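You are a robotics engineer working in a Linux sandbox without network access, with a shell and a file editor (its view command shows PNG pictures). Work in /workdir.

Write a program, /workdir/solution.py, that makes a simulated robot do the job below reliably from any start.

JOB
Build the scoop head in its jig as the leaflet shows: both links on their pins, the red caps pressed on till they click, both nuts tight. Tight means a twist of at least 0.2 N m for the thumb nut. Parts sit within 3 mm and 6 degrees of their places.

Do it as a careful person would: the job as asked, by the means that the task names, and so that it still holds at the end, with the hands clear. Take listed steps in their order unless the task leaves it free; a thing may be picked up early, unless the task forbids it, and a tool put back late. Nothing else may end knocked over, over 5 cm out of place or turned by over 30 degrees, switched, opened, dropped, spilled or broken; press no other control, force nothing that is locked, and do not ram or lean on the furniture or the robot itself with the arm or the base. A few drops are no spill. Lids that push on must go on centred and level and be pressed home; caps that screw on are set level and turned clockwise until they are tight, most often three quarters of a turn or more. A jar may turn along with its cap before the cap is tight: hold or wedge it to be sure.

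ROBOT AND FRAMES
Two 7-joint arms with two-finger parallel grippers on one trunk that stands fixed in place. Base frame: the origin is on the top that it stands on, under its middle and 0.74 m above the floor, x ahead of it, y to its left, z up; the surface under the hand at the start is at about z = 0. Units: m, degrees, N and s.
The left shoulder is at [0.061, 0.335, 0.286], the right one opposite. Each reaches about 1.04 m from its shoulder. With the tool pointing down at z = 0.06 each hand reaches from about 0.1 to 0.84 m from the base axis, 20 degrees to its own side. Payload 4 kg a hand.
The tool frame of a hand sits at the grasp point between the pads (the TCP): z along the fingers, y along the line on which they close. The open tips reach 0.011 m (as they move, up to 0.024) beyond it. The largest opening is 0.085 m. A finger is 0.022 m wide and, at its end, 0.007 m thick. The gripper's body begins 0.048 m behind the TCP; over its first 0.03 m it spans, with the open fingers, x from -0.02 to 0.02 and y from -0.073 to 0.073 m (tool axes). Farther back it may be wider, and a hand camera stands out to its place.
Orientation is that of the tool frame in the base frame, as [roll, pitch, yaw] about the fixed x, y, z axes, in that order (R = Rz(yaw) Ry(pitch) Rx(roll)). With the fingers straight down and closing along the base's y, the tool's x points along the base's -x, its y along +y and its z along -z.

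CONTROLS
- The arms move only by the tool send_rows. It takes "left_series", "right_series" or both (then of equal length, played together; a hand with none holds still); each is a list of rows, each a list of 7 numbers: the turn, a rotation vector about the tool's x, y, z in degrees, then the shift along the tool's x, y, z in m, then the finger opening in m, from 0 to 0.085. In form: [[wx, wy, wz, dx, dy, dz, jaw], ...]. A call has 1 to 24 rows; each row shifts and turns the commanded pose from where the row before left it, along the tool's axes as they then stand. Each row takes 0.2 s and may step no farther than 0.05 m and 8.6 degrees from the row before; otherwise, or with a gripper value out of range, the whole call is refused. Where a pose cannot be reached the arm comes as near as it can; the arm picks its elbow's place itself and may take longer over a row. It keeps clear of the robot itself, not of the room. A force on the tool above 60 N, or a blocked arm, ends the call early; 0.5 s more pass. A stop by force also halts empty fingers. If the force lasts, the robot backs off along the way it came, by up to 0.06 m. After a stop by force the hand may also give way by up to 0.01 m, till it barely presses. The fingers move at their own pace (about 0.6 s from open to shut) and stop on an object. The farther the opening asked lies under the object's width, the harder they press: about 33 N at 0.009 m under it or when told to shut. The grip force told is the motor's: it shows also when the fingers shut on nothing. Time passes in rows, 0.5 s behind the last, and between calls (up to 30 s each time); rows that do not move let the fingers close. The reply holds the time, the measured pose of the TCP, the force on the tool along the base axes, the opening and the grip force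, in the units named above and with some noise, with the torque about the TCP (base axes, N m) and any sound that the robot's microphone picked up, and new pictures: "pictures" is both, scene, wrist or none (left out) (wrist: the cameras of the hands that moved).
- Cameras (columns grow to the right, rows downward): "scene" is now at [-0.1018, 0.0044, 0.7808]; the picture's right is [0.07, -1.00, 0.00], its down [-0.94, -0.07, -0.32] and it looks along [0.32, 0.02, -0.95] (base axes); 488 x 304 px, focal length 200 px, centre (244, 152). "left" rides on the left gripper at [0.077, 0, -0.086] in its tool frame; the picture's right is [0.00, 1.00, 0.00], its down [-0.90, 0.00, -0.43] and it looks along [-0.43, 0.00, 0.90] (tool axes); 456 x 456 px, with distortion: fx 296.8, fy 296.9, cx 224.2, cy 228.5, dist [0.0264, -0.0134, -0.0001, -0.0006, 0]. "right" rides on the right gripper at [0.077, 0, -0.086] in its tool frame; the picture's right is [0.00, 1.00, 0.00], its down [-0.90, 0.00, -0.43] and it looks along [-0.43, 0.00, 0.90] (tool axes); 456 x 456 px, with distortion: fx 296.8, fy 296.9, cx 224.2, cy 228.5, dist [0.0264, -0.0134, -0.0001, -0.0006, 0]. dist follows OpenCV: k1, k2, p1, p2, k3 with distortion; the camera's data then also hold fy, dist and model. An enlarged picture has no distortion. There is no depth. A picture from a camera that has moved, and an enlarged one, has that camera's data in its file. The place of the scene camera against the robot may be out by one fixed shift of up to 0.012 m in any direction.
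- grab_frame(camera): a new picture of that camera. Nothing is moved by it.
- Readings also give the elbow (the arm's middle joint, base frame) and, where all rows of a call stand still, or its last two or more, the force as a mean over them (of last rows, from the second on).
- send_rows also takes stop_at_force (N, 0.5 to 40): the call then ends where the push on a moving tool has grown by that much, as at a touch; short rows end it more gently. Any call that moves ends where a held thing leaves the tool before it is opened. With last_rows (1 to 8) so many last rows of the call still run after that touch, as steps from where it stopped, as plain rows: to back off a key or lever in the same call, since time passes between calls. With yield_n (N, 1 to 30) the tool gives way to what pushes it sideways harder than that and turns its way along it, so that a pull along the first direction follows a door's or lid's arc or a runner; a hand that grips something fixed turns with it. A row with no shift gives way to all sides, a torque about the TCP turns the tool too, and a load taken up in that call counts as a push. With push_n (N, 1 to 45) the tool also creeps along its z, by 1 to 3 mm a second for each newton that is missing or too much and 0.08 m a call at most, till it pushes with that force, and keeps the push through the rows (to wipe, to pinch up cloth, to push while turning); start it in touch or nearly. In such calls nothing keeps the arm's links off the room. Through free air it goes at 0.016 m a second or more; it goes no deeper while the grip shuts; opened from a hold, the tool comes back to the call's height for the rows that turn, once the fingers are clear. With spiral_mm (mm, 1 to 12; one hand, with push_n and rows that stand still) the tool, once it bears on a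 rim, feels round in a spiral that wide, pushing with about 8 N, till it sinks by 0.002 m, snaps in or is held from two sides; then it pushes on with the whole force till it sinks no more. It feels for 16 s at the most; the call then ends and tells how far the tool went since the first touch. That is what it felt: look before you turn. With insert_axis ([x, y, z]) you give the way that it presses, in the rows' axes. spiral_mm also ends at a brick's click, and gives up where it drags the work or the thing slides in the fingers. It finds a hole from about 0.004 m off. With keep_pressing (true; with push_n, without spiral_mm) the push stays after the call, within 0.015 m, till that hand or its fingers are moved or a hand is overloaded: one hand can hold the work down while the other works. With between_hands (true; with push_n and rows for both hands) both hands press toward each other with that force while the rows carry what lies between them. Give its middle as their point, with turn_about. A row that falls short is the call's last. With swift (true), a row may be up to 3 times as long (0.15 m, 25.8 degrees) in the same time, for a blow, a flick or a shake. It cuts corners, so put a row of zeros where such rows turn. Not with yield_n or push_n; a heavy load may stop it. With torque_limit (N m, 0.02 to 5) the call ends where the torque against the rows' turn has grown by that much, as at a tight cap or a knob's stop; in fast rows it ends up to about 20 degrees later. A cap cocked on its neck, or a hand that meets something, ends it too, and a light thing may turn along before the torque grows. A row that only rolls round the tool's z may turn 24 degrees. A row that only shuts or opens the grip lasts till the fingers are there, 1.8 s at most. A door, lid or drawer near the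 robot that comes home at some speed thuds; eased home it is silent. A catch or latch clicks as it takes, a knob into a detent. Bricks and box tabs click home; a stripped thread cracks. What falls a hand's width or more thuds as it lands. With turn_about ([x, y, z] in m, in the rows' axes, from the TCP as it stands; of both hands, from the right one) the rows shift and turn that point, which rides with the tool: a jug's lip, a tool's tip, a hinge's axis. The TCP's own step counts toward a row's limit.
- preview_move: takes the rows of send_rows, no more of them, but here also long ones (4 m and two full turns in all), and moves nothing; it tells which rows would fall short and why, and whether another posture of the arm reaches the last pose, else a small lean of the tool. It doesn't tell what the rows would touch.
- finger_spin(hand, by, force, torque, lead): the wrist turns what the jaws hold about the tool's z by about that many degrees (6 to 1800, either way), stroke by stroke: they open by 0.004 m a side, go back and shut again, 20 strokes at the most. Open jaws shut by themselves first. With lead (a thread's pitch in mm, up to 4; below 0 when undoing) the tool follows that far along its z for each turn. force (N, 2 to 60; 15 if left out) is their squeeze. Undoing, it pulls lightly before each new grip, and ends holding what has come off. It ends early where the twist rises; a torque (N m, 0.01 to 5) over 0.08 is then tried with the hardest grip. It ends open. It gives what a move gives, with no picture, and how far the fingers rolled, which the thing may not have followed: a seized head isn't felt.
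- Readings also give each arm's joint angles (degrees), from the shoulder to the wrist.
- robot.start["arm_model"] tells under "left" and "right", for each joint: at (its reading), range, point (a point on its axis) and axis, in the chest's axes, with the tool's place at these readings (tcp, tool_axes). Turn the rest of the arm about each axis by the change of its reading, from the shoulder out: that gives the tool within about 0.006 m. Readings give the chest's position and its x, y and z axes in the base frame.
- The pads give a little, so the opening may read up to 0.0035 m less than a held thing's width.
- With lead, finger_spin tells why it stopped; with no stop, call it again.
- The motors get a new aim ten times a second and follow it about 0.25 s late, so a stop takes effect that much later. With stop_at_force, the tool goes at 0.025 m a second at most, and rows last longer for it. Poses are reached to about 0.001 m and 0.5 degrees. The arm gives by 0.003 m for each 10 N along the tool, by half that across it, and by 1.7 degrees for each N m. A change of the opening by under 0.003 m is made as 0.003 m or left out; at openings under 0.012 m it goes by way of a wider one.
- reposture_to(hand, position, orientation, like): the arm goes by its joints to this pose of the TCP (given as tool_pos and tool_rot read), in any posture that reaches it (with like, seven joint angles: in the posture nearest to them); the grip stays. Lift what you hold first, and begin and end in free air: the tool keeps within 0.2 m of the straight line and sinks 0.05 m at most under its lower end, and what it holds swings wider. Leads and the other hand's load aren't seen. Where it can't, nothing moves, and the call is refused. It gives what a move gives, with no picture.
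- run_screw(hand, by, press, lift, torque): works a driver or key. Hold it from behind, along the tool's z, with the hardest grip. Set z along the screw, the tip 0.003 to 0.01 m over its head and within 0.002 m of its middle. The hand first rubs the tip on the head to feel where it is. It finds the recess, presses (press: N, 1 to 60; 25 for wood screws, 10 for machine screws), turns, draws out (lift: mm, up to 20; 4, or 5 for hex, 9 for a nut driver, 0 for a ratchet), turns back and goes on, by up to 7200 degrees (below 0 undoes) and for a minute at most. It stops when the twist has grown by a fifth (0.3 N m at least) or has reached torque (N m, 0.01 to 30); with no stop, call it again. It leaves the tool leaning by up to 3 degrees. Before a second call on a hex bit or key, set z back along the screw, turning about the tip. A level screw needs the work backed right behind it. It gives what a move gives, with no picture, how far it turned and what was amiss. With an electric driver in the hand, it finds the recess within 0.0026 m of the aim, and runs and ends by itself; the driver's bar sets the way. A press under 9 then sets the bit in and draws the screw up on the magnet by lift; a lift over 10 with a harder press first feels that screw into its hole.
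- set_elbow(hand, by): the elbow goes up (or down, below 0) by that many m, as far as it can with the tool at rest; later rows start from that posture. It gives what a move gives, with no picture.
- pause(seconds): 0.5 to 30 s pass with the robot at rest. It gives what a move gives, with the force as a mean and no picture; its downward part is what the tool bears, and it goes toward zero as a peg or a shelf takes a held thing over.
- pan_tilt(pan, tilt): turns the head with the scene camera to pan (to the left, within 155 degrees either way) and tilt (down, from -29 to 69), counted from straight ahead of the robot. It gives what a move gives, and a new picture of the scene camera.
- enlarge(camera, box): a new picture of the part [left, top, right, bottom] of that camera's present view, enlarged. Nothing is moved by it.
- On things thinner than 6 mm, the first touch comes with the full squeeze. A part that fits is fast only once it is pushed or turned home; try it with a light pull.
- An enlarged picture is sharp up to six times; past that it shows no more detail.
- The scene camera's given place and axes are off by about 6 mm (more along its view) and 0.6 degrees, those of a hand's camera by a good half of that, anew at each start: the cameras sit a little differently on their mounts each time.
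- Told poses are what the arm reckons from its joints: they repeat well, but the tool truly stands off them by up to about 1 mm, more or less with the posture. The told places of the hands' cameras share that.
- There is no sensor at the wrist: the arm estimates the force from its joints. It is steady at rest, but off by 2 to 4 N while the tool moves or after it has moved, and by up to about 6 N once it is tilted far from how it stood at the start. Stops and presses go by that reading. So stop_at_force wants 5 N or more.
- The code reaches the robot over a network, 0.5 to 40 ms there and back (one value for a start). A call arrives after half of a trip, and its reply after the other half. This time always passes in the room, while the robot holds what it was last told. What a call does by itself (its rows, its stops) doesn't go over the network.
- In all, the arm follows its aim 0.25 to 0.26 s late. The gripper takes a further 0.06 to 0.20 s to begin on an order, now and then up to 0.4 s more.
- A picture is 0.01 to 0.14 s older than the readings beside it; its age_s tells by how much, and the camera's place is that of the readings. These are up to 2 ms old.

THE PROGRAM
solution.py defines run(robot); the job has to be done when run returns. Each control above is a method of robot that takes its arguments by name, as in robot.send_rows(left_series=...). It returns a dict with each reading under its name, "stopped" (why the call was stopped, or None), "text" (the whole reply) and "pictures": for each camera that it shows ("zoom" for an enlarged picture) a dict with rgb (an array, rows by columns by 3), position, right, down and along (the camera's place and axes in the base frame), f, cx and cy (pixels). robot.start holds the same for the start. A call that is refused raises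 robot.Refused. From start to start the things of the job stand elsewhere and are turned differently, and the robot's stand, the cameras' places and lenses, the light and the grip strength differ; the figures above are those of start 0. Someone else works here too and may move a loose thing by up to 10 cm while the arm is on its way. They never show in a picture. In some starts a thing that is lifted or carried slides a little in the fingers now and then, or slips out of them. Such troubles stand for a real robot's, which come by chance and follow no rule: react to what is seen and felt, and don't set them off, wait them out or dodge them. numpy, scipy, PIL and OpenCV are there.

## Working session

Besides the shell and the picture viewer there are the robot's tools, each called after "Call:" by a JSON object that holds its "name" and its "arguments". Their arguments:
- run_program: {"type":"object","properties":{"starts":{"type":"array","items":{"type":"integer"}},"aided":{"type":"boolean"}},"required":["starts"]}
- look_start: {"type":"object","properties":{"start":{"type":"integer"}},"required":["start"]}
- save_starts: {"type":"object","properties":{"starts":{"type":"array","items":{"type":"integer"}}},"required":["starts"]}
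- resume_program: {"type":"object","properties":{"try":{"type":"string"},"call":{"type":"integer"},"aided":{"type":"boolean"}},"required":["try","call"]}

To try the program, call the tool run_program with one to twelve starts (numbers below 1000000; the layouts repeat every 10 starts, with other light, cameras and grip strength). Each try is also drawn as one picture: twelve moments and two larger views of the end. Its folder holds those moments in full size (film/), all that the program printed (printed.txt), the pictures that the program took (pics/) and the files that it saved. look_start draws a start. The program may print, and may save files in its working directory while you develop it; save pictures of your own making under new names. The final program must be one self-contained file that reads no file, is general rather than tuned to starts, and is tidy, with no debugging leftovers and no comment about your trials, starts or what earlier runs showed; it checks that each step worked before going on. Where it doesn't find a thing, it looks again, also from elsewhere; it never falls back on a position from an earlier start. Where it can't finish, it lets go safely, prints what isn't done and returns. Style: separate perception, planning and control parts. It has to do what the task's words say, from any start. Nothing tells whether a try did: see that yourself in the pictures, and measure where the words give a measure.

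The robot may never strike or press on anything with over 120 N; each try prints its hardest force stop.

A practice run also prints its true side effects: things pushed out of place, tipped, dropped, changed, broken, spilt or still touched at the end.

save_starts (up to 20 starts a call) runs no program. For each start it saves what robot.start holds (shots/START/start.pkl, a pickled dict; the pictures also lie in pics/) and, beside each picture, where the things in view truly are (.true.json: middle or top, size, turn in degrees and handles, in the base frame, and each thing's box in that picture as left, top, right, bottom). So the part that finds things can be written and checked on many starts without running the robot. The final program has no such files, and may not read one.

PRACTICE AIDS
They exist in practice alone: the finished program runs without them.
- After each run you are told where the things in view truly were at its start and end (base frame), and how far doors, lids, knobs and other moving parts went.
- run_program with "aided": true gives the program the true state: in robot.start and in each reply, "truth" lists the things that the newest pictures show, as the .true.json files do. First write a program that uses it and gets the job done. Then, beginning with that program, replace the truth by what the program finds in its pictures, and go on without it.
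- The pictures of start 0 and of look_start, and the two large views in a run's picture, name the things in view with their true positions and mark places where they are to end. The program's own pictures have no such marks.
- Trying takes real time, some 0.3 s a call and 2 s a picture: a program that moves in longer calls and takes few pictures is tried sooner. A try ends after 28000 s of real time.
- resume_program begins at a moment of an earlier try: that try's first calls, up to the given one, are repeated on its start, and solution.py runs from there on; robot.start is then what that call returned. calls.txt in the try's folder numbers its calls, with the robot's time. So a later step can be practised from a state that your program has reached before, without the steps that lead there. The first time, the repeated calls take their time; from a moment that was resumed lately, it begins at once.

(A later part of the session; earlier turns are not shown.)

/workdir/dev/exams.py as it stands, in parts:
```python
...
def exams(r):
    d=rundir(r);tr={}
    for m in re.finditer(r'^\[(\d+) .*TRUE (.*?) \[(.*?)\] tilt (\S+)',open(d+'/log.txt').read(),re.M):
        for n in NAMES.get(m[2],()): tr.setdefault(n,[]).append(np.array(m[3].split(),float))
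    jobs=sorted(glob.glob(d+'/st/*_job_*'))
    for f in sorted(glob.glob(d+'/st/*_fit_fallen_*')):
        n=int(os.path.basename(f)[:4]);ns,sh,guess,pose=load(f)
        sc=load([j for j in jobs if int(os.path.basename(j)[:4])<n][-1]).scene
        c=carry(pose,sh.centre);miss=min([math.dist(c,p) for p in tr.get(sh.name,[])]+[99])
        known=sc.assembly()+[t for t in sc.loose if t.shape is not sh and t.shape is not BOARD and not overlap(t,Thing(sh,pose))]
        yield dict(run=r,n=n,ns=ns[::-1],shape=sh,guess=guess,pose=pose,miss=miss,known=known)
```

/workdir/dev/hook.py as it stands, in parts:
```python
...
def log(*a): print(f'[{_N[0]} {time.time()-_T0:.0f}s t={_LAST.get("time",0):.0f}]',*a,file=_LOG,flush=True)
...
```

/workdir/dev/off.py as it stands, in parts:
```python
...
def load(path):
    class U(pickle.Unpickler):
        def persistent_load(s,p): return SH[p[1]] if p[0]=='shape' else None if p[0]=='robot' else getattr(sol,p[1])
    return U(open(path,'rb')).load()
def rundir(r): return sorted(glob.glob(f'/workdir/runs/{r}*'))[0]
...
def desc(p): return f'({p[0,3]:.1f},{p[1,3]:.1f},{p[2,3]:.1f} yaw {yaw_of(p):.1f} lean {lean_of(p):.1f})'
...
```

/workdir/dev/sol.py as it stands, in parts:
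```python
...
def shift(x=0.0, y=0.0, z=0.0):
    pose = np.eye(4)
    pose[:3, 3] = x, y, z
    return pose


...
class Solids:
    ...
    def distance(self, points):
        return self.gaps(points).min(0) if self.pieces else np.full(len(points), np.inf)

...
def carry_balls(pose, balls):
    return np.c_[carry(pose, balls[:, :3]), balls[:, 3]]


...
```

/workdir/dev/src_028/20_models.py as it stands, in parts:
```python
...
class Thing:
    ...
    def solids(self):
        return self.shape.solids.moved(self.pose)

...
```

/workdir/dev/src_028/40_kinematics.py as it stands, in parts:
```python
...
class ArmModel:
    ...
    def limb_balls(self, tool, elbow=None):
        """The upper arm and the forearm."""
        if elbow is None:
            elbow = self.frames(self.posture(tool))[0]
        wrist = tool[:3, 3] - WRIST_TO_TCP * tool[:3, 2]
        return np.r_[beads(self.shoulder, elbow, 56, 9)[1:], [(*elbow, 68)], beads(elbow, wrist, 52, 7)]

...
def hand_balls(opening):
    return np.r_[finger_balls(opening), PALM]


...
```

```bash
cd /workdir/dev; cat > t1.py <<'E'
from off import *
import re
r='029_start52'
j=load(sorted(glob.glob(rundir(r)+'/st/*_job_*'))[1]);L=j.scene.leaflet
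prev={}
for l in open(rundir(r)+'/log.txt'):
    m=re.match(r'\[(\d+) .*?\] +\. (\w+) (\w) .*?\[(.*?)\] \[(.*?)\] w (\S+) F \[(.*?)\]',re.sub(r'\{.*?\}','',l))
    if not m: continue
    T=shift(*np.array(m[4].split(),float));T[:3,:3]=Rotation.from_euler('xyz',np.array(m[5].split(),float),degrees=True).as_matrix()
    h=j.rig.hands[m[3]=='r']
    hb=carry_balls(T,hand_balls(min(85,float(m[6]))));d=(L.solids.distance(hb[:,:3])-hb[:,3])
    try:
        b=h.model.limb_balls(T);d2=(L.solids.distance(b[:,:3])-b[:,3]).min()
    except Exception as e: d2=999
    if min(d.min(),d2)<25: print(m[1],m[2],m[3],desc(T),round(d.min()),hand_balls(min(85,float(m[6])))[d.argmin()],round(d2),m[7])
E
python3 t1.py; head -c 1500 ../runs/029_start52/calls.txt; cat ../src/40_kinematics.py; sed -n '/^PAD_HALF/,$p' ../src/20_models.py | head -70
```

```text
116 send_rows l (434.9,30.8,154.4 yaw -119.9 lean 159.8) 21 [  7.  -66.5 -40.1   9. ] 127 -2.1  0.5  0. 
1 0.0 s enlarge
2 0.0 s enlarge
3 0.0 s enlarge
4 0.1 s enlarge
5 0.1 s enlarge
6 0.1 s enlarge
7 0.1 s enlarge
8 0.1 s enlarge
9 0.1 s enlarge
10 0.1 s enlarge
11 0.1 s enlarge
12 0.1 s enlarge
13 0.1 s enlarge
14 0.1 s enlarge
15 0.1 s enlarge
16 0.2 s enlarge
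17 4.1 s send_rows
18 6.6 s send_rows
19 9.1 s send_rows
20 12.0 s reposture_to
21 12.0 s enlarge
22 15.1 s send_rows
23 17.8 s send_rows
24 20.4 s reposture_to
25 20.4 s enlarge
26 21.9 s send_rows
27 21.9 s enlarge
28 24.1 s send_rows
29 24.1 s enlarge
30 26.0 s send_rows
31 26.0 s enlarge
32 26.2 s enlarge
33 27.5 s send_rows
34 28.6 s send_rows
35 28.6 s enlarge
36 29.4 s send_rows
37 30.1 s send_rows
38 30.9 s send_rows
39 33.0 s send_rows
40 34.0 s send_rows
41 35.0 s send_rows
42 36.9 s send_rows
43 38.6 s send_rows
44 40.3 s reposture_to
45 40.3 s enlarge
46 40.3 s enlarge
47 41.1 s send_rows
48 42.2 s send_rows
49 42.9 s send_rows
50 43.6 s send_rows
51 44.3 s send_rows
52 49.4 s send_rows
53 50.3 s send_rows
54 51.6 s send_rows
55 52.7 s send_rows
56 53.4 s send_rows
57 53.4 s enlarge
58 55.5 s send_rows
59 55.5 s enlarge
60 55.6 s enlarge
61 56.9 s send_rows
62 58.0 s send_rows
63 58.0 s enlarge
64 58.8 s send_rows
65 60.9 s send_rows
66 61.8 s send_rows
67 62.9 s send_rows
68 64.2 s send_rows
69 65.3 s send_rows
70 65.3 s enlarge
71 65.3 s enlarge
72 65.3 s enlarge
73 65.3 s enlarge
74 65.3 s enlarge
75 65.3 s enlarge
76 65.3 s enlarge
77 65.3 s enlarge
78 65.3 s enlarge
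79 65.4 s enlarge
80 65.4 s enlarge# =============================================================================
# Planning
# =============================================================================

DOWN = turn(0, 180)     # the tool pointing down, its camera toward +x


class ArmModel:
    """An arm's joints and outline, good to about a centimetre."""

    def __init__(self, name, shoulder):
        self.name, self.shoulder = name, np.asarray(shoulder, float)
        self.sign = 1 if name == "right" else -1
        foot = self.shoulder * (1, 1, 0)
        self.column = np.r_[beads(foot, foot + (0, 0, 200), 47, 8), beads(foot - (30, 0, 0), foot - (30, 0, -80), 36),
                            [(*self.shoulder, 70)]]

    def frames(self, joints):
        """The elbow's place and the tool's pose."""
        q, s = joints, self.sign
        elbow = shift(*self.shoulder) @ turn(2, s * q[0]) @ turn(1, q[1]) @ shift(z=UPPER_ARM)
        wrist = elbow @ turn(2, -s * q[2]) @ turn(1, q[3]) @ shift(z=FOREARM)
        tool = wrist @ turn(2, -s * q[4]) @ turn(1, q[5]) @ turn(2, 180 - s * q[6]) @ shift(z=WRIST_TO_TCP)
        return elbow[:3, 3], tool

    def posture(self, tool):
        """The joint angles, with the elbow on top, that give this pose; None beyond the arm's length."""
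        x, y, z = tool[:3, 3] - WRIST_TO_TCP * tool[:3, 2] - self.shoulder
        span = math.sqrt(x * x + y * y + z * z)
        if not 130 < span < UPPER_ARM + FOREARM:
            return None
        azimuth = math.degrees(math.atan2(y, x))
        lift = math.acos((UPPER_ARM ** 2 + span ** 2 - FOREARM ** 2) / (2 * UPPER_ARM * span))
        upper = math.degrees(math.atan2(math.hypot(x, y), z) - lift)
        bend = math.degrees(math.acos((span ** 2 - UPPER_ARM ** 2 - FOREARM ** 2) / (2 * UPPER_ARM * FOREARM)))
        w = turn(1, -upper - bend) @ turn(2, -azimuth) @ tool @ turn(2, 180)
        wrist = np.degrees([math.atan2(w[1, 2], w[0, 2]), math.acos(np.clip(w[2, 2], -1, 1)),
                            math.atan2(w[2, 1], -w[2, 0])])
        s = self.sign
        return np.array([s * azimuth, upper, 0.0, bend, -s * wrist[0], wrist[1], -s * wrist[2]])

    def slack(self, tool):
        """By how many degrees the joint nearest its end could still turn."""
        q = self.posture(tool)
        if q is None:
            return -180.0
        return float(min(170 - abs(q[0]), q[1] + 25, q[3] - 14, 145 - q[3] + 3, 170 - abs(q[4]),
                         q[5] - 8, 117 - q[5], 178 - abs(q[6])))

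    def limb_balls(self, tool, elbow=None):
        """The upper arm and the forearm."""
        if elbow is None:
            elbow = self.frames(self.posture(tool))[0]
        wrist = tool[:3, 3] - WRIST_TO_TCP * tool[:3, 2]
        return np.r_[beads(self.shoulder, elbow, 56, 9)[1:], [(*elbow, 68)], beads(elbow, wrist, 52, 7)]

    def body(self, tool, hand, elbow=None):
        """The limbs and the hand, given as balls in the tool frame."""
        return np.r_[self.limb_balls(tool, elbow), carry_balls(tool, hand)]

    def to_polar(self, tool):
        """The wrist's bearing and radius, the TCP's height, the tool's lean (two values) and spin."""
        x, y, _ = tool[:3, 3] - WRIST_TO_TCP * tool[:3, 2] - self.shoulder
        bearing = math.degrees(math.atan2(y, x))
        local = turn(2, -bearing) @ tool @ DOWN
        axis = np.array([-local[1, 2], local[0, 2]])
        lean = axis / max(np.hypot(*axis), 1e-9) * lean_of(local)
        spin = yaw_of(from_step([0, 0, 0, *-lean, 0]) @ local)
        return np.array([bearing, math.hypot(x, y), tool[2, 3], *lean, spin])

    def from_polar(self, polar):
        bearing, radius, height, *lean, spin = polar
        tool = (shift(*self.shoulder) @ turn(2, bearing) @ shift(radius) @ from_step([0, 0, 0, *lean, 0])
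                @ turn(2, spin) @ DOWN @ shift(z=WRIST_TO_TCP))
        tool[2, 3] = height
        return tool


def hand_balls(opening):
    return np.r_[finger_balls(opening), PALM]


def bulk(hand):
    """A coarser and wider outline of a hand."""
    return np.r_[hand[::7], PALM] + (0, 0, 0, 8)
PAD_HALF_WIDTH, WIDEST_OPENING = 11.0, 85.0


def tip_reach(opening):
    """How far the fingertips stand beyond the TCP; they swing on short links."""
    return math.sqrt(57.5 ** 2 - (opening / 2 - 5.5) ** 2) - 33.1


@lru_cache
def finger_balls(opening):
    half, tip = opening / 2, tip_reach(opening)
    pad = [(x, half + 3.6, tip - z, 3.6) for x in (-7.4, -2.5, 2.5, 7.4) for z in (3.6, 8.5, 13.5)]
    pad += [(x, half + 10, tip - z, 3.6) for x in (-4, 0, 4) for z in (8, 13.5)]
    pad += [(x, half + 6.8, tip - z, 6.8) for x in (-4.5, 4.5) for z in (19, 25, 31)]
    pad += [(x, half + y, tip, 0) for x in (-PAD_HALF_WIDTH, 0, PAD_HALF_WIDTH) for y in (0, 7)]
    knuckle = 55 + opening / 12, -63 - opening / 3.5
    links = [beads((x, *a), (x, *b), 9) for x in (-7, 7) for a, b in
             (((half + 9, tip - 38), (half + 24, tip - 51)), ((half + 24, tip - 51), knuckle))]
    links += [beads((x, half + 7, tip - 45), (x, 13, -77), 9) for x in (-11, 11)]
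    finger = np.concatenate([pad] + links)
    return np.r_[finger, finger * (1, -1, 1, 1)]


# The palm, the camera with its bracket and the wrist, in the tool frame.
PALM = np.r_[beads((0, -22, -70), (0, 22, -70), 22), beads((0, 0, -100), (0, 0, -WRIST_TO_TCP), 45),
             beads((50, 0, -135), (85, 0, -108), 26)]
```

```bash
cd /workdir; wc -l src/*.py; cat src/10_geometry.py src/20_models.py
```

```text
   194 src/10_geometry.py
   430 src/20_models.py
   764 src/30_perception.py
    85 src/40_kinematics.py
   525 src/50_planning.py
   252 src/60_control.py
   581 src/70_job.py
  2831 total
"""Builds the scoop head in its jig.

Lengths are in millimetres and angles in degrees; a pose is a 4 x 4 matrix.
The file has five parts: geometry, the models of things, perception, planning
and control. The job itself, in the leaflet's order, comes last.
"""
import copy
import itertools
import math
import re
from contextlib import suppress
from dataclasses import dataclass, replace
from functools import cached_property, lru_cache

import cv2
import numpy as np
from scipy.linalg import block_diag
from scipy.optimize import least_squares
from scipy.spatial import ConvexHull, cKDTree
from scipy.spatial.transform import Rotation


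# =============================================================================
# Geometry
# =============================================================================

def shift(x=0.0, y=0.0, z=0.0):
    pose = np.eye(4)
    pose[:3, 3] = x, y, z
    return pose


def turn(axis, degrees):
    """A turn about the x (0), y (1) or z (2) axis."""
    c, s = math.cos(math.radians(degrees)), math.sin(math.radians(degrees))
    i, j = (axis + 1) % 3, (axis + 2) % 3
    pose = np.eye(4)
    pose[i, i], pose[i, j], pose[j, i], pose[j, j] = c, -s, s, c
    return pose


def flat(x=0.0, y=0.0, z=0.0, yaw=0.0):
    return shift(x, y, z) @ turn(2, yaw)


def inv(pose):
    back = np.eye(4)
    back[:3, :3] = pose[:3, :3].T
    back[:3, 3] = -pose[:3, :3].T @ pose[:3, 3]
    return back


def carry(pose, points):
    return np.asarray(points, float) @ pose[:3, :3].T + pose[:3, 3]


def from_step(step):
    """The pose of a six-vector: a shift, then a rotation vector in degrees."""
    pose = shift(*step[:3])
    pose[:3, :3] = cv2.Rodrigues(np.radians(np.asarray(step[3:], float)))[0]
    return pose


def to_step(pose):
    return np.r_[pose[:3, 3], Rotation.from_matrix(pose[:3, :3]).as_rotvec(degrees=True)]


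def yaw_of(pose):
    return math.degrees(math.atan2(pose[1, 0], pose[0, 0]))


def lean_of(pose):
    """How far the pose's z axis is from pointing up."""
    return math.degrees(math.acos(np.clip(pose[2, 2], -1, 1)))


def apart(a, b):
    """The level distance between two poses."""
    return float(np.hypot(*(a[:2, 3] - b[:2, 3])))


def angle_between(a, b):
    return math.degrees(math.acos(np.clip(((a[:3, :3] * b[:3, :3]).sum() - 1) / 2, -1, 1)))


def much_alike(a, b):
    return math.dist(a[:3, 3], b[:3, 3]) < 9 and angle_between(a, b) < 12


def raised(pose, by):
    return shift(z=by) @ pose


def wrap(degrees):
    return (degrees + 180.0) % 360.0 - 180.0


def rectangle(x0, x1, y0, y1):
    return np.array([(x0, y0), (x1, y0), (x1, y1), (x0, y1)], float)


def circle(x, y, radius, count=16):
    angles = np.arange(count) * 2 * np.pi / count
    return np.c_[x + radius * np.cos(angles), y + radius * np.sin(angles)]


def at_height(outline, z):
    return np.c_[outline, np.full(len(outline), float(z))]


class Solids:
    """A union of prisms, each a list of planes with outward normals: its walls, then its two ends."""

    def __init__(self, pieces=()):
        self.pieces = list(pieces)

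    @staticmethod
    def prism(outline, bottom, top):
        outline = np.asarray(outline, float)
        sides = np.roll(outline, -1, 0) - outline
        normals = np.c_[sides[:, 1], -sides[:, 0]] / np.hypot(*sides.T)[:, None]
        normals *= np.sign(normals[0] @ (outline[0] - outline.mean(0)))
        walls = np.c_[at_height(normals, 0), -(normals * outline).sum(1)]
        return Solids([np.r_[walls, [(0, 0, 1, -top), (0, 0, -1, bottom)]]])

    def __add__(self, other):
        return Solids(self.pieces + other.pieces)

    def moved(self, pose):
        back = inv(pose)
        return Solids(piece @ back for piece in self.pieces)

    def grown(self, by):
        return Solids(piece - (0, 0, 0, by) for piece in self.pieces)

    @cached_property
    def _stack(self):
        starts = np.cumsum([0] + [len(piece) for piece in self.pieces[:-1]])
        return np.concatenate(self.pieces).astype(np.float32), starts

    def _heights(self, points):
        planes = self._stack[0]
        return planes[:, :3] @ np.asarray(points, np.float32).T + planes[:, 3:]

    def gaps(self, points):
        """About the distance from each piece (rows) to each point; below 0 inside."""
        starts = self._stack[1]
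        ends = starts + [len(piece) - 2 for piece in self.pieces]
        both = np.maximum.reduceat(self._heights(points), np.c_[starts, ends].ravel())
        walls, lids = both[::2], both[1::2]
        return np.where((walls > 0) & (lids > 0), np.hypot(walls, lids), np.maximum(walls, lids))

    def distance(self, points):
        return self.gaps(points).min(0) if self.pieces else np.full(len(points), np.inf)

    def hide(self, eye, points):
        """Which points a piece hides from the eye."""
        if not self.pieces or not len(points):
            return np.zeros(len(points), bool)
        start = self._heights(points)
        slope = self._heights([eye]) - start
        cross = -start / np.where(slope == 0, 1e-9, slope)
        enter = np.maximum.reduceat(np.where(slope < 0, cross, 0), self._stack[1])
        leave = np.minimum.reduceat(np.where(slope >= 0, cross, 1), self._stack[1])
        return (np.maximum(enter, 0) < np.minimum(leave, 1)).any(0)


def beads(start, end, radius, count=None):
    """Balls (x, y, z, radius) strung along a line."""
    count = count or int(math.dist(start, end) / radius) + 2
    return np.c_[np.linspace(start, end, count), np.full(count, float(radius))]


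def carry_balls(pose, balls):
    return np.c_[carry(pose, balls[:, :3]), balls[:, 3]]


def ball_gap(these, those):
    """The least distance between two sets of balls."""
    a, b = these[:, :3], those[:, :3]
    squares = (a * a).sum(1)[:, None] + (b * b).sum(1) - 2 * a @ b.T
    return float((np.sqrt(np.maximum(squares, 0)) - these[:, 3:] - those[:, 3]).min())


def balls_hide(balls, eye, points):
    """Which points a ball hides from the eye."""
    if not len(balls) or not len(points):
        return np.zeros(len(points), bool)
    rays, centres = points - eye, balls[:, :3] - eye
    lengths = np.linalg.norm(rays, axis=1)[:, None]
    along = rays @ centres.T / lengths
    nearest = np.clip(along, 0, lengths)
    squares = (centres ** 2).sum(1) - 2 * along * nearest + nearest ** 2
    return (squares < balls[:, 3] ** 2).any(1)
# =============================================================================
# Models of the things and of the robot
# =============================================================================

(BLUE, WOOD, NEUTRAL, PALE, WHITE, DARK, RED, ORANGE, YELLOW, GREEN, NOT_BLUE,
 BLOCKED) = (1 << bit for bit in range(12))


ACROSS, ALL_ROUND = (0, 180), tuple(range(0, 360, 30))


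@dataclass(frozen=True)
class Grip:
    """Where a part can be held."""
    spots: list             # x and y on the part, the best first
    top: float              # height of the part there
    depth: float            # how far the fingertips reach down from that
    width: float
    yaws: tuple = ACROSS    # at 0 the fingers close along the part's y axis


class Shape:
    """A rigid thing: its solid pieces, the edges it shows and its colours.

    Its frame lies on its underside with z up. `symmetry` is the least turn
    about z that leaves it the same, or 0 for a round thing. It is put into
    the jig by `grip`; the spare grips only serve to move it on the table.
    """

    def __init__(self, name, paint, grain, anchor, symmetry=360, grip=None, spare_grips=()):
        self.name, self.paint, self.grain, self.roughness = name, paint, grain, 0.12
        self.anchor, self.symmetry = np.array(anchor, float), symmetry
        self.grip, self.grips = grip, [grip, *spare_grips]
        self.reversible = False     # whether either face may be up
        self.even = False           # whether all edges count alike
        self.patch_paints = [paint]     # the colours that it shows however it lies, by a strict and a wide measure
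        self.solids = Solids()
        self.corners, self.painted_corners, self.marks = np.empty((3, 0, 3))
        self.mark_paints = np.empty(0, int)
        self.edges = np.empty((0, 7))    # point, direction, weight
        self.walls, self.domes = [], []

    def __repr__(self):
        return self.name

    def block(self, outline, bottom, top, painted=True):
        corners = np.r_[at_height(outline, bottom), at_height(outline, top)]
        self.solids += Solids.prism(outline, bottom, top)
        self.corners = np.r_[self.corners, corners]
        if painted:
            self.painted_corners = np.r_[self.painted_corners, corners]

    def mark(self, points, paint=None):
        """Points at which a picture should show a colour."""
        self.marks = np.r_[self.marks, points]
        self.mark_paints = np.r_[self.mark_paints, np.full(len(points), paint or self.paint)]

    def patch(self, x0, x1, y0, y1, z, columns, rows, paint=None):
        grid = itertools.product(np.linspace(x0, x1, columns), np.linspace(y0, y1, rows), [z])
        self.mark(np.array(list(grid)), paint)

    def line(self, start, end, weight=1.0):
        self.edges = np.r_[self.edges, edge_samples(start, end, self.grain / 2, weight)]

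    def rim(self, outline, z, weight=1.0, closed=True):
        points = at_height(outline, z)
        for start, end in list(zip(points, np.roll(points, -1, 0)))[:None if closed else -1]:
            self.line(start, end, weight)

    def arc(self, x, y, radius, z, weight=1.0, first=0, last=360):
        count = max(10, int(radius * math.radians(last - first) / self.grain * 2))
        angles = np.radians(first + (np.arange(count) + 0.5) / count * (last - first))
        c, s, one = np.cos(angles), np.sin(angles), np.ones(count)
        samples = np.c_[x + radius * c, y + radius * s, z * one, -s, c, 0 * one, weight * one]
        self.edges = np.r_[self.edges, samples]

    def wall(self, outline, bottom, top, weight=1.0):
        """An upright wall round a convex outline; where it turns away from the eye, it shows an edge."""
        self.walls.append((outline, Solids.prism(outline, bottom, top).pieces[0][:-2], bottom, top, weight))

    def rod(self, x, y, radius, bottom, top, weight=1.0, bevel=0.0):
        self.block(circle(x, y, radius), bottom, top, painted=not bevel)
        self.wall(circle(x, y, radius, 64), bottom, top - bevel, weight)

    def pin(self, x, y, bottom, top):
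        self.rod(x, y, 2.97, bottom, top, 0.7, bevel=2)
        self.arc(x, y, 2, top)

    def dome(self, radius, bottom, top, weight=1.0):
        """The top slice of a ball about the z axis, whose outline depends on the eye."""
        ball = (radius ** 2 + (top - bottom) ** 2) / (2 * (top - bottom))
        self.block(circle(0, 0, 0.62 * radius), bottom, (bottom + top) / 2)
        self.block(circle(0, 0, 0.5, 3), bottom, top)
        self.domes.append((np.array([0, 0, top - ball]), ball, bottom, weight))

    def edges_from(self, eye):
        found = [self.edges]
        for middle, radius, bottom, weight in self.domes:
            across, ring = np.linalg.svd((eye - middle)[None])[2][1:], circle(0, 0, 1, 60)
            points = middle + radius * ring @ across
            samples = np.c_[points, ring[:, ::-1] * (-1, 1) @ across, np.full(len(ring), weight)]
            found.append(samples[points[:, 2] > bottom + 0.3])
        for outline, planes, bottom, top, weight in self.walls:
            facing = planes @ (*eye, 1) > 0
            found += [edge_samples((*foot, bottom), (*foot, top), self.grain / 2, weight)
                      for foot in outline[facing != np.roll(facing, 1)]]
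        edges = np.concatenate(found)
        edges[:, 6] = np.where(self.even, 1.0, edges[:, 6])
        return edges[edges[:, 6] > 0]

    @cached_property
    def fallen(self):
        """The shape as it is sought when any side may be up: all edges count alike and may be a little off."""
        shape = copy.copy(self)
        shape.even, shape.roughness = True, 0.3
        return shape

    @cached_property
    def rests(self):
        """The rotations in which it lies still on a table."""
        faces, downs = ConvexHull(self.corners).equations, []
        for face in faces[np.argsort(-faces @ (*self.centre, 1))]:
            foot = self.centre - face[:3] * (face @ (*self.centre, 1))
            down = face[:3] if self.symmetry else np.array([math.hypot(*face[:2]), 0, face[2]])
            if (faces @ (*foot, 1)).max() < 1 and all(down @ other < 0.99 for other in downs):
                downs.append(down)
        return [(turn(1, 180 - math.degrees(math.acos(np.clip(z, -1, 1))))
                 @ turn(2, -math.degrees(math.atan2(y, x))))[:3, :3] for x, y, z in downs]

    @cached_property
    def half_turns(self):
        """Half turns about its middle, round its x, y and z axis; its outline hardly tells them apart."""
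        middle = (self.painted_corners.min(0) + self.painted_corners.max(0)) / 2
        return [shift(*middle) @ turn(axis, 180) @ shift(*-middle) for axis in range(3)]

    @cached_property
    def centre(self):
        return (self.corners.min(0) + self.corners.max(0)) / 2

    @cached_property
    def radius(self):
        return float(np.linalg.norm(self.corners - self.centre, axis=1).max())

    @cached_property
    def sizes(self):
        """Its thickness, width and length."""
        return np.sort(np.ptp(self.painted_corners, axis=0))

    @cached_property
    def height(self):
        return float(self.corners[:, 2].max())

    @cached_property
    def balls(self):
        """Small balls that stand in for the thing while it is carried."""
        points = np.r_[self.marks, self.corners[::2]]
        return np.c_[points, np.zeros(len(points))]


def edge_samples(start, end, spacing, weight):
    start, end = np.asarray(start, float), np.asarray(end, float)
    length = np.linalg.norm(end - start)
    count = max(2, round(length / spacing))
    points = start + np.outer((np.arange(count) + 1) / (count + 1), end - start)
    return np.c_[points, np.tile(np.r_[(end - start) / length, weight], (count, 1))]


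PIVOT_Y, PIVOT_TOP = 14.0, 78.0
STUD_XS, STUD_TOP = (-75.0, -125.0), 97.0
PLATE_TOP, BLOCK_TOP, LINK_LEVEL, CAP_LEVEL, COVER_LEVEL, NUT_LEVEL = 21.3, 52.0, 61.0, 69.0, 71.0, 79.0
JAW_PIN, JAW_PIN_TOP = (21.0, 22.0), 57.5
SLIDER_PIN_Y, SLIDER_PIN_TOP, SLIDER_X = 12.0, 17.6, -45.0
LINK_SPAN, NUT_PITCH = 70.25, 1.0


def make_jig():
    """The origin lies between the pivots; x runs from the studs to the pad."""
    shape = Shape("jig", WOOD, 10, (-30, 0, 15.6))
    board = rectangle(-164.5, 104.4, -65.6, 65.6)
    shape.block(board, 0, 15.6)
    shape.rim(board, 15.6, 0.7)
    shape.rim(rectangle(-125.3, -45, -58.3, -42), 15.7, 3)
    boxes = [(13.8, 95, -45.9, 45.9, 15.6, PLATE_TOP), (-152, 12.9, -26, 26, 15.6, PLATE_TOP),
             (-143.5, -32.6, -19.9, 19.9, PLATE_TOP, BLOCK_TOP),
             (-31, -13.3, 26, 46, 15.6, 24), (-31, -13.3, -46, -26, 15.6, 24)]
    for *sides, bottom, top in boxes:
        shape.block(rectangle(*sides), bottom, top)
        shape.rim(rectangle(*sides), top)
    for side in (1, -1):
        shape.pin(0, side * PIVOT_Y, PLATE_TOP, PIVOT_TOP)
        shape.rod(42, side * 52.5, 5, 15.6, 37.8, 0.5, bevel=2)
        shape.patch(-145, 85, side * 62, side * 62, 15.6, 12, 1)
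    for x in STUD_XS:
        shape.pin(x, 0, BLOCK_TOP, STUD_TOP)
    shape.patch(-160, 101, -45, 45, 15.6, 2, 6)
    shape.patch(22, 88, -38, 38, PLATE_TOP, 5, 5, NEUTRAL)
    shape.patch(-135, 0, -12, 12, BLOCK_TOP, 6, 2, NEUTRAL)
    return shape


def make_jaw(side):
    """The jaw for the pivot on that side; the origin is the middle of its hub."""
    top, pin = 39.6, (JAW_PIN[0], side * JAW_PIN[1])
    shape = Shape("left jaw" if side > 0 else "right jaw", DARK | NEUTRAL, 6, (57.2, side * 1.4, top),
                  grip=Grip([(-3, 0), (-5, 0)], top, 11.0, 18.0),
                  spare_grips=[Grip([pin], JAW_PIN_TOP, 15.5, 6.0, ALL_ROUND),
                               Grip([(44, side * 9.1)], top, 11.0, 45.0)])
    shape.patch_paints = [DARK, DARK | NEUTRAL | YELLOW]
    mirror = np.array([1, side])
    body = mirror * np.array([(91.5, -13.4), (88.7, 3.7), (78.8, 18.6), (62, 28.6), (42.2, 31.6),
                              (24.1, 30.6), (12, 25.5), (12, -13.4)])
    shape.block(body, 0, top)
    shape.rim(body, top)
    shape.rim(body, 0, 0.3)
    shape.wall(body, 0, top, 0.7)
    shape.rim(mirror * rectangle(39.9, 74.5, -9.37, 12.15), top + 0.05, 3)
    shape.block(rectangle(6, 12, -6, 6), 0, top)
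    shape.rod(0, 0, 9, 0, top)
    for z, weight in ((top, 1), (0, 0)):
        shape.arc(0, 0, 9, z, 1.5 * weight, 50, 310)
        shape.arc(0, 0, 3.2, z, 0.7 * weight)
    shape.pin(*pin, top, JAW_PIN_TOP)
    shape.patch(42.5, 72, side * -7, side * 9.5, top, 6, 4, YELLOW)
    inside = body * 0.9 + 0.1 * body.mean(0)
    inside = np.r_[inside, (inside + np.roll(inside, 1, 0)) / 2, circle(0, 0, 6.5, 8)]
    shape.mark(at_height(inside, top))
    shape.mark(at_height(inside[::2], 4), shape.paint | YELLOW)
    return shape


def make_bush():
    shape = Shape("bush", YELLOW, 2, (0, 0, 11), 0, Grip([(0, 0)], 19.0, 14.0, 12.0))
    shape.reversible = True
    shape.rod(0, 0, 6, 0, 19)
    shape.arc(0, 0, 6, 19)
    shape.arc(0, 0, 3.2, 19)
    shape.arc(0, 0, 3.2, 0)
    shape.arc(0, 0, 6, 0, 0.3)
    shape.mark(at_height(circle(0, 0, 4.7, 12), 19))
    for z in (3, 10):
        shape.mark(at_height(circle(0, 0, 4.5, 8), z), YELLOW | DARK)
    return shape


def make_slider():
    """The origin lies between the two pins."""
    top = 9.0
    shape = Shape("slider", PALE, 4, (-48, 0, top), grip=Grip([(-50, 0), (-35, 0), (-70, 0)], top, 7.0, 26.2),
                  spare_grips=[Grip([(-98, 0)], top, 7.0, 26.2), Grip([(0, 0)], top, 7.0, 38.2),
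                               Grip([(0, SLIDER_PIN_Y), (0, -SLIDER_PIN_Y)], SLIDER_PIN_TOP, 7.5, 6.0, ALL_ROUND)])
    shape.patch_paints = [WHITE, PALE, NEUTRAL]
    outline = [(9, -19.1), (9, 19.1), (-9, 19.1), (-9, 13.1), (-111, 13.1), (-111, -13.1),
               (-9, -13.1), (-9, -19.1)]
    shape.rim(outline, top)
    shape.rim(outline, 0, 0.3)
    shape.block(rectangle(-9, 9, -19.1, 19.1), 0, top)
    shape.wall(rectangle(-9, 9, -19.1, 19.1), 0, top, 0.5)
    shape.wall(rectangle(-111, 0, -13.1, 13.1), 0, top, 0.5)
    for x0, x1 in ((-12.75, -9), (-62.8, -36.8), (-111, -86.9)):
        shape.block(rectangle(x0, x1, -6.3, 6.3), 0, top)
    for x0, x1 in ((-36.8, -12.75), (-86.9, -62.8)):
        shape.rim(rectangle(x0, x1, -6.3, 6.3), top)
        shape.rim(rectangle(x0, x1, -6.3, 6.3), 0, 0)
        shape.patch(x0 + 7, x1 - 7, 0, 0, top / 2, 3, 1, BLUE | DARK | WOOD | GREEN)
    for side in (1, -1):
        shape.block(rectangle(-111, -9, side * 6.3, side * 13.1), 0, top)
        shape.pin(0, side * SLIDER_PIN_Y, top, SLIDER_PIN_TOP)
    shape.patch(-108, -12, -10, 10, top, 12, 2)
    shape.patch(-6, 6, -17, 17, top, 3, 2)
    shape.patch(-6, 6, -16, 16, top, 2, 2)
    shape.patch(-105, 5, 0, 0, top, 3, 1)
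    return shape


def make_link():
    top, half = 8.0, LINK_SPAN / 2
    shape = Shape("link", ORANGE, 3, (0, 0, top), 180, Grip([(-11, 0)], top, 6.4, 11.4),
                  [Grip([(half, 0)], top, 6.4, 13.6, ALL_ROUND), Grip([(half, 0), (-half, 0)], top, 6.4, 13.6)])
    shape.reversible = True
    shape.block(rectangle(4 - half, half - 4, -5.7, 5.7), 0, top)
    for side in (1, -1):
        shape.line((5 - half, side * 5.7, top), (half - 5, side * 5.7, top))
        shape.line((5 - half, side * 5.7, 0), (half - 5, side * 5.7, 0), 0.3)
        shape.rod(side * half, 0, 6.8, 0, top)
        shape.arc(side * half, 0, 6.8, top, 1.5, -20 - 90 * side, 200 - 90 * side)
        shape.arc(side * half, 0, 6.8, 0, 0.3, -20 - 90 * side, 200 - 90 * side)
        shape.arc(side * half, 0, 3.3, top, 1.5)
        shape.mark(at_height(circle(side * half, 0, 5, 6), top))
    shape.patch(7 - half, half - 7, -3.8, 3.8, top, 10, 2)
    return shape


def make_cap():
    shape = Shape("cap", RED, 2, (0, 0, 8), 0, Grip([(0, 0)], 14.5, 11.5, 14.0))
    shape.rod(0, 0, 7, 0, 12)
    shape.dome(7, 12, 15.2, 2)
    shape.arc(0, 0, 7, 12)
    shape.arc(0, 0, 7, 0, 0.5)
    shape.arc(0, 0, 3.1, 0, 1.5)
    for z in (2, 7, 12):
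        shape.mark(at_height(circle(0, 0, 5, 8), z))
    return shape


def make_cover():
    """The origin lies between the two holes for the pivots."""
    top = 8.0
    shape = Shape("cover", GREEN, 6, (-66, 0, top), grip=Grip([(-66, 0), (-85, 0), (-100, 0)], top, 6.4, 45.8),
                  spare_grips=[Grip([(-40, 0), (-120, 0), (-12, 0)], top, 6.4, 45.8)])
    shape.reversible = True
    outline = rectangle(-140, 7.9, -22.9, 22.9)
    shape.block(outline, 0, top)
    shape.rim(outline, top)
    shape.rim(outline, 0, 0.3)
    shape.wall(outline, 0, top)
    for x, y in [(0, PIVOT_Y), (0, -PIVOT_Y)] + [(x, 0) for x in STUD_XS]:
        shape.arc(x, y, 3.6, top, 2)
    shape.patch(-137, 5, -20, 20, top, 12, 2)
    shape.patch(-137, 5, -7, 7, top, 5, 2)
    return shape


def make_nut():
    shape = Shape("nut", DARK, 3, (0, 0, 13), 0, Grip([(0, 0)], 18.0, 12.0, 26.5))
    shape.roughness, shape.patch_paints = 0.25, [DARK, DARK | NEUTRAL]
    shape.rod(0, 0, 9.4, 0, 6, 0.5)
    shape.rod(0, 0, 13, 6, 17, 0.7)
    shape.block(circle(0, 0, 11.7), 17, 18)
    for radius, z, weight in ((11.7, 18, 1), (3.25, 18, 2), (12.8, 17, 0), (13, 6, 0.7), (9.4, 0, 0.3), (3.25, 0, 2)):
        shape.arc(0, 0, radius, z, weight)
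    shape.mark(at_height(circle(0, 0, 7, 8), 17))
    for z in (9, 17):
        shape.mark(at_height(circle(0, 0, 11, 12), z))
    return shape


def make_board():
    """The small wooden board that a link lies on."""
    shape = Shape("board", WOOD, 10, (0, 0, 8), 180)
    outline = rectangle(-65, 65, -85, 85)
    shape.block(outline, 0, 8)
    shape.rim(outline, 8)
    shape.patch(-60, 60, -80, 80, 8, 7, 9, WOOD | ORANGE)
    return shape


def make_leaflet():
    """A sheet that leans back along its y axis, with its stand under it."""
    shape = Shape("leaflet", NOT_BLUE, 20, (0, 0, 132))
    profile = [(-96.5, 0), (100, 0), (58, 267), (48, 267)]
    shape.solids = Solids.prism(profile, -210, 210).moved(turn(2, 90) @ turn(0, 90))
    shape.corners = np.array([(x, y, z) for x in (-210, 210) for y, z in profile], float)
    sheet = np.array([(-210, -96.5, 2), (210, -96.5, 2), (210, 48, 265), (-210, 48, 265)])
    for start, end in zip(sheet, np.roll(sheet, -1, 0)):
        shape.line(start, end)
    for up in (0.03, 0.12, 0.25, 0.4, 0.6):
        y, z = 144.5 * up - 96.5, 265 * up
        shape.patch(-200, 200, y, y, z, 9, 1)
        shape.patch(-222, 222, y, y, z, 2, 1, BLUE)
    shape.patch(-200, 200, -108, -108, 0, 12, 1, BLUE)
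    return shape


JIG, BOARD, LEAFLET = make_jig(), make_board(), make_leaflet()
JAWS = {1: make_jaw(1), -1: make_jaw(-1)}
BUSH, SLIDER, LINK, CAP, COVER, NUT = make_bush(), make_slider(), make_link(), make_cap(), make_cover(), make_nut()
PARTS_LIST = {JAWS[1]: 1, JAWS[-1]: 1, BUSH: 2, SLIDER: 1, LINK: 2, CAP: 2, COVER: 1, NUT: 2}


@dataclass(eq=False)
class Thing:
    shape: Shape
    pose: np.ndarray
    sure: bool = False      # whether it is known which way up it lies

    @property
    def solids(self):
        return self.shape.solids.moved(self.pose)

    @property
    def centre(self):
        return carry(self.pose, self.shape.centre)

    @property
    def toppled(self):
        return lean_of(self.pose) > 8


def tipped(shape, rotation):
    """The pose of a part that lies on the table, turned like that."""
    return raised(rotation, -carry(rotation, shape.corners)[:, 2].min())


def solids_of(things):
    return sum((thing.solids for thing in things), Solids())


# The camera mast and its foot, in the base frame.
MAST = np.r_[beads((-5, 0, 106), (-165, 0, 740), 21), beads((0, 0, 10), (0, 0, 60), 49),
             beads((-90, 14, 106), (57, 14, 106), 18), beads((-90, -14, 106), (57, -14, 106), 18),
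             [(-79, 0, 104, 38)]]
HEAD = np.array([(-140.0, 0, 780, 80)])

UPPER_ARM, FOREARM, WRIST_TO_TCP = 420.8, 314.3, 309.4
PAD_HALF_WIDTH, WIDEST_OPENING = 11.0, 85.0


def tip_reach(opening):
    """How far the fingertips stand beyond the TCP; they swing on short links."""
    return math.sqrt(57.5 ** 2 - (opening / 2 - 5.5) ** 2) - 33.1


@lru_cache
def finger_balls(opening):
    half, tip = opening / 2, tip_reach(opening)
    pad = [(x, half + 3.6, tip - z, 3.6) for x in (-7.4, -2.5, 2.5, 7.4) for z in (3.6, 8.5, 13.5)]
    pad += [(x, half + 10, tip - z, 3.6) for x in (-4, 0, 4) for z in (8, 13.5)]
    pad += [(x, half + 6.8, tip - z, 6.8) for x in (-4.5, 4.5) for z in (19, 25, 31)]
    pad += [(x, half + y, tip, 0) for x in (-PAD_HALF_WIDTH, 0, PAD_HALF_WIDTH) for y in (0, 7)]
    knuckle = 55 + opening / 12, -63 - opening / 3.5
    links = [beads((x, *a), (x, *b), 9) for x in (-7, 7) for a, b in
             (((half + 9, tip - 38), (half + 24, tip - 51)), ((half + 24, tip - 51), knuckle))]
    links += [beads((x, half + 7, tip - 45), (x, 13, -77), 9) for x in (-11, 11)]
    finger = np.concatenate([pad] + links)
    return np.r_[finger, finger * (1, -1, 1, 1)]


# The palm, the camera with its bracket and the wrist, in the tool frame.
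PALM = np.r_[beads((0, -22, -70), (0, 22, -70), 22), beads((0, 0, -100), (0, 0, -WRIST_TO_TCP), 45),
             beads((50, 0, -135), (85, 0, -108), 26)]
```

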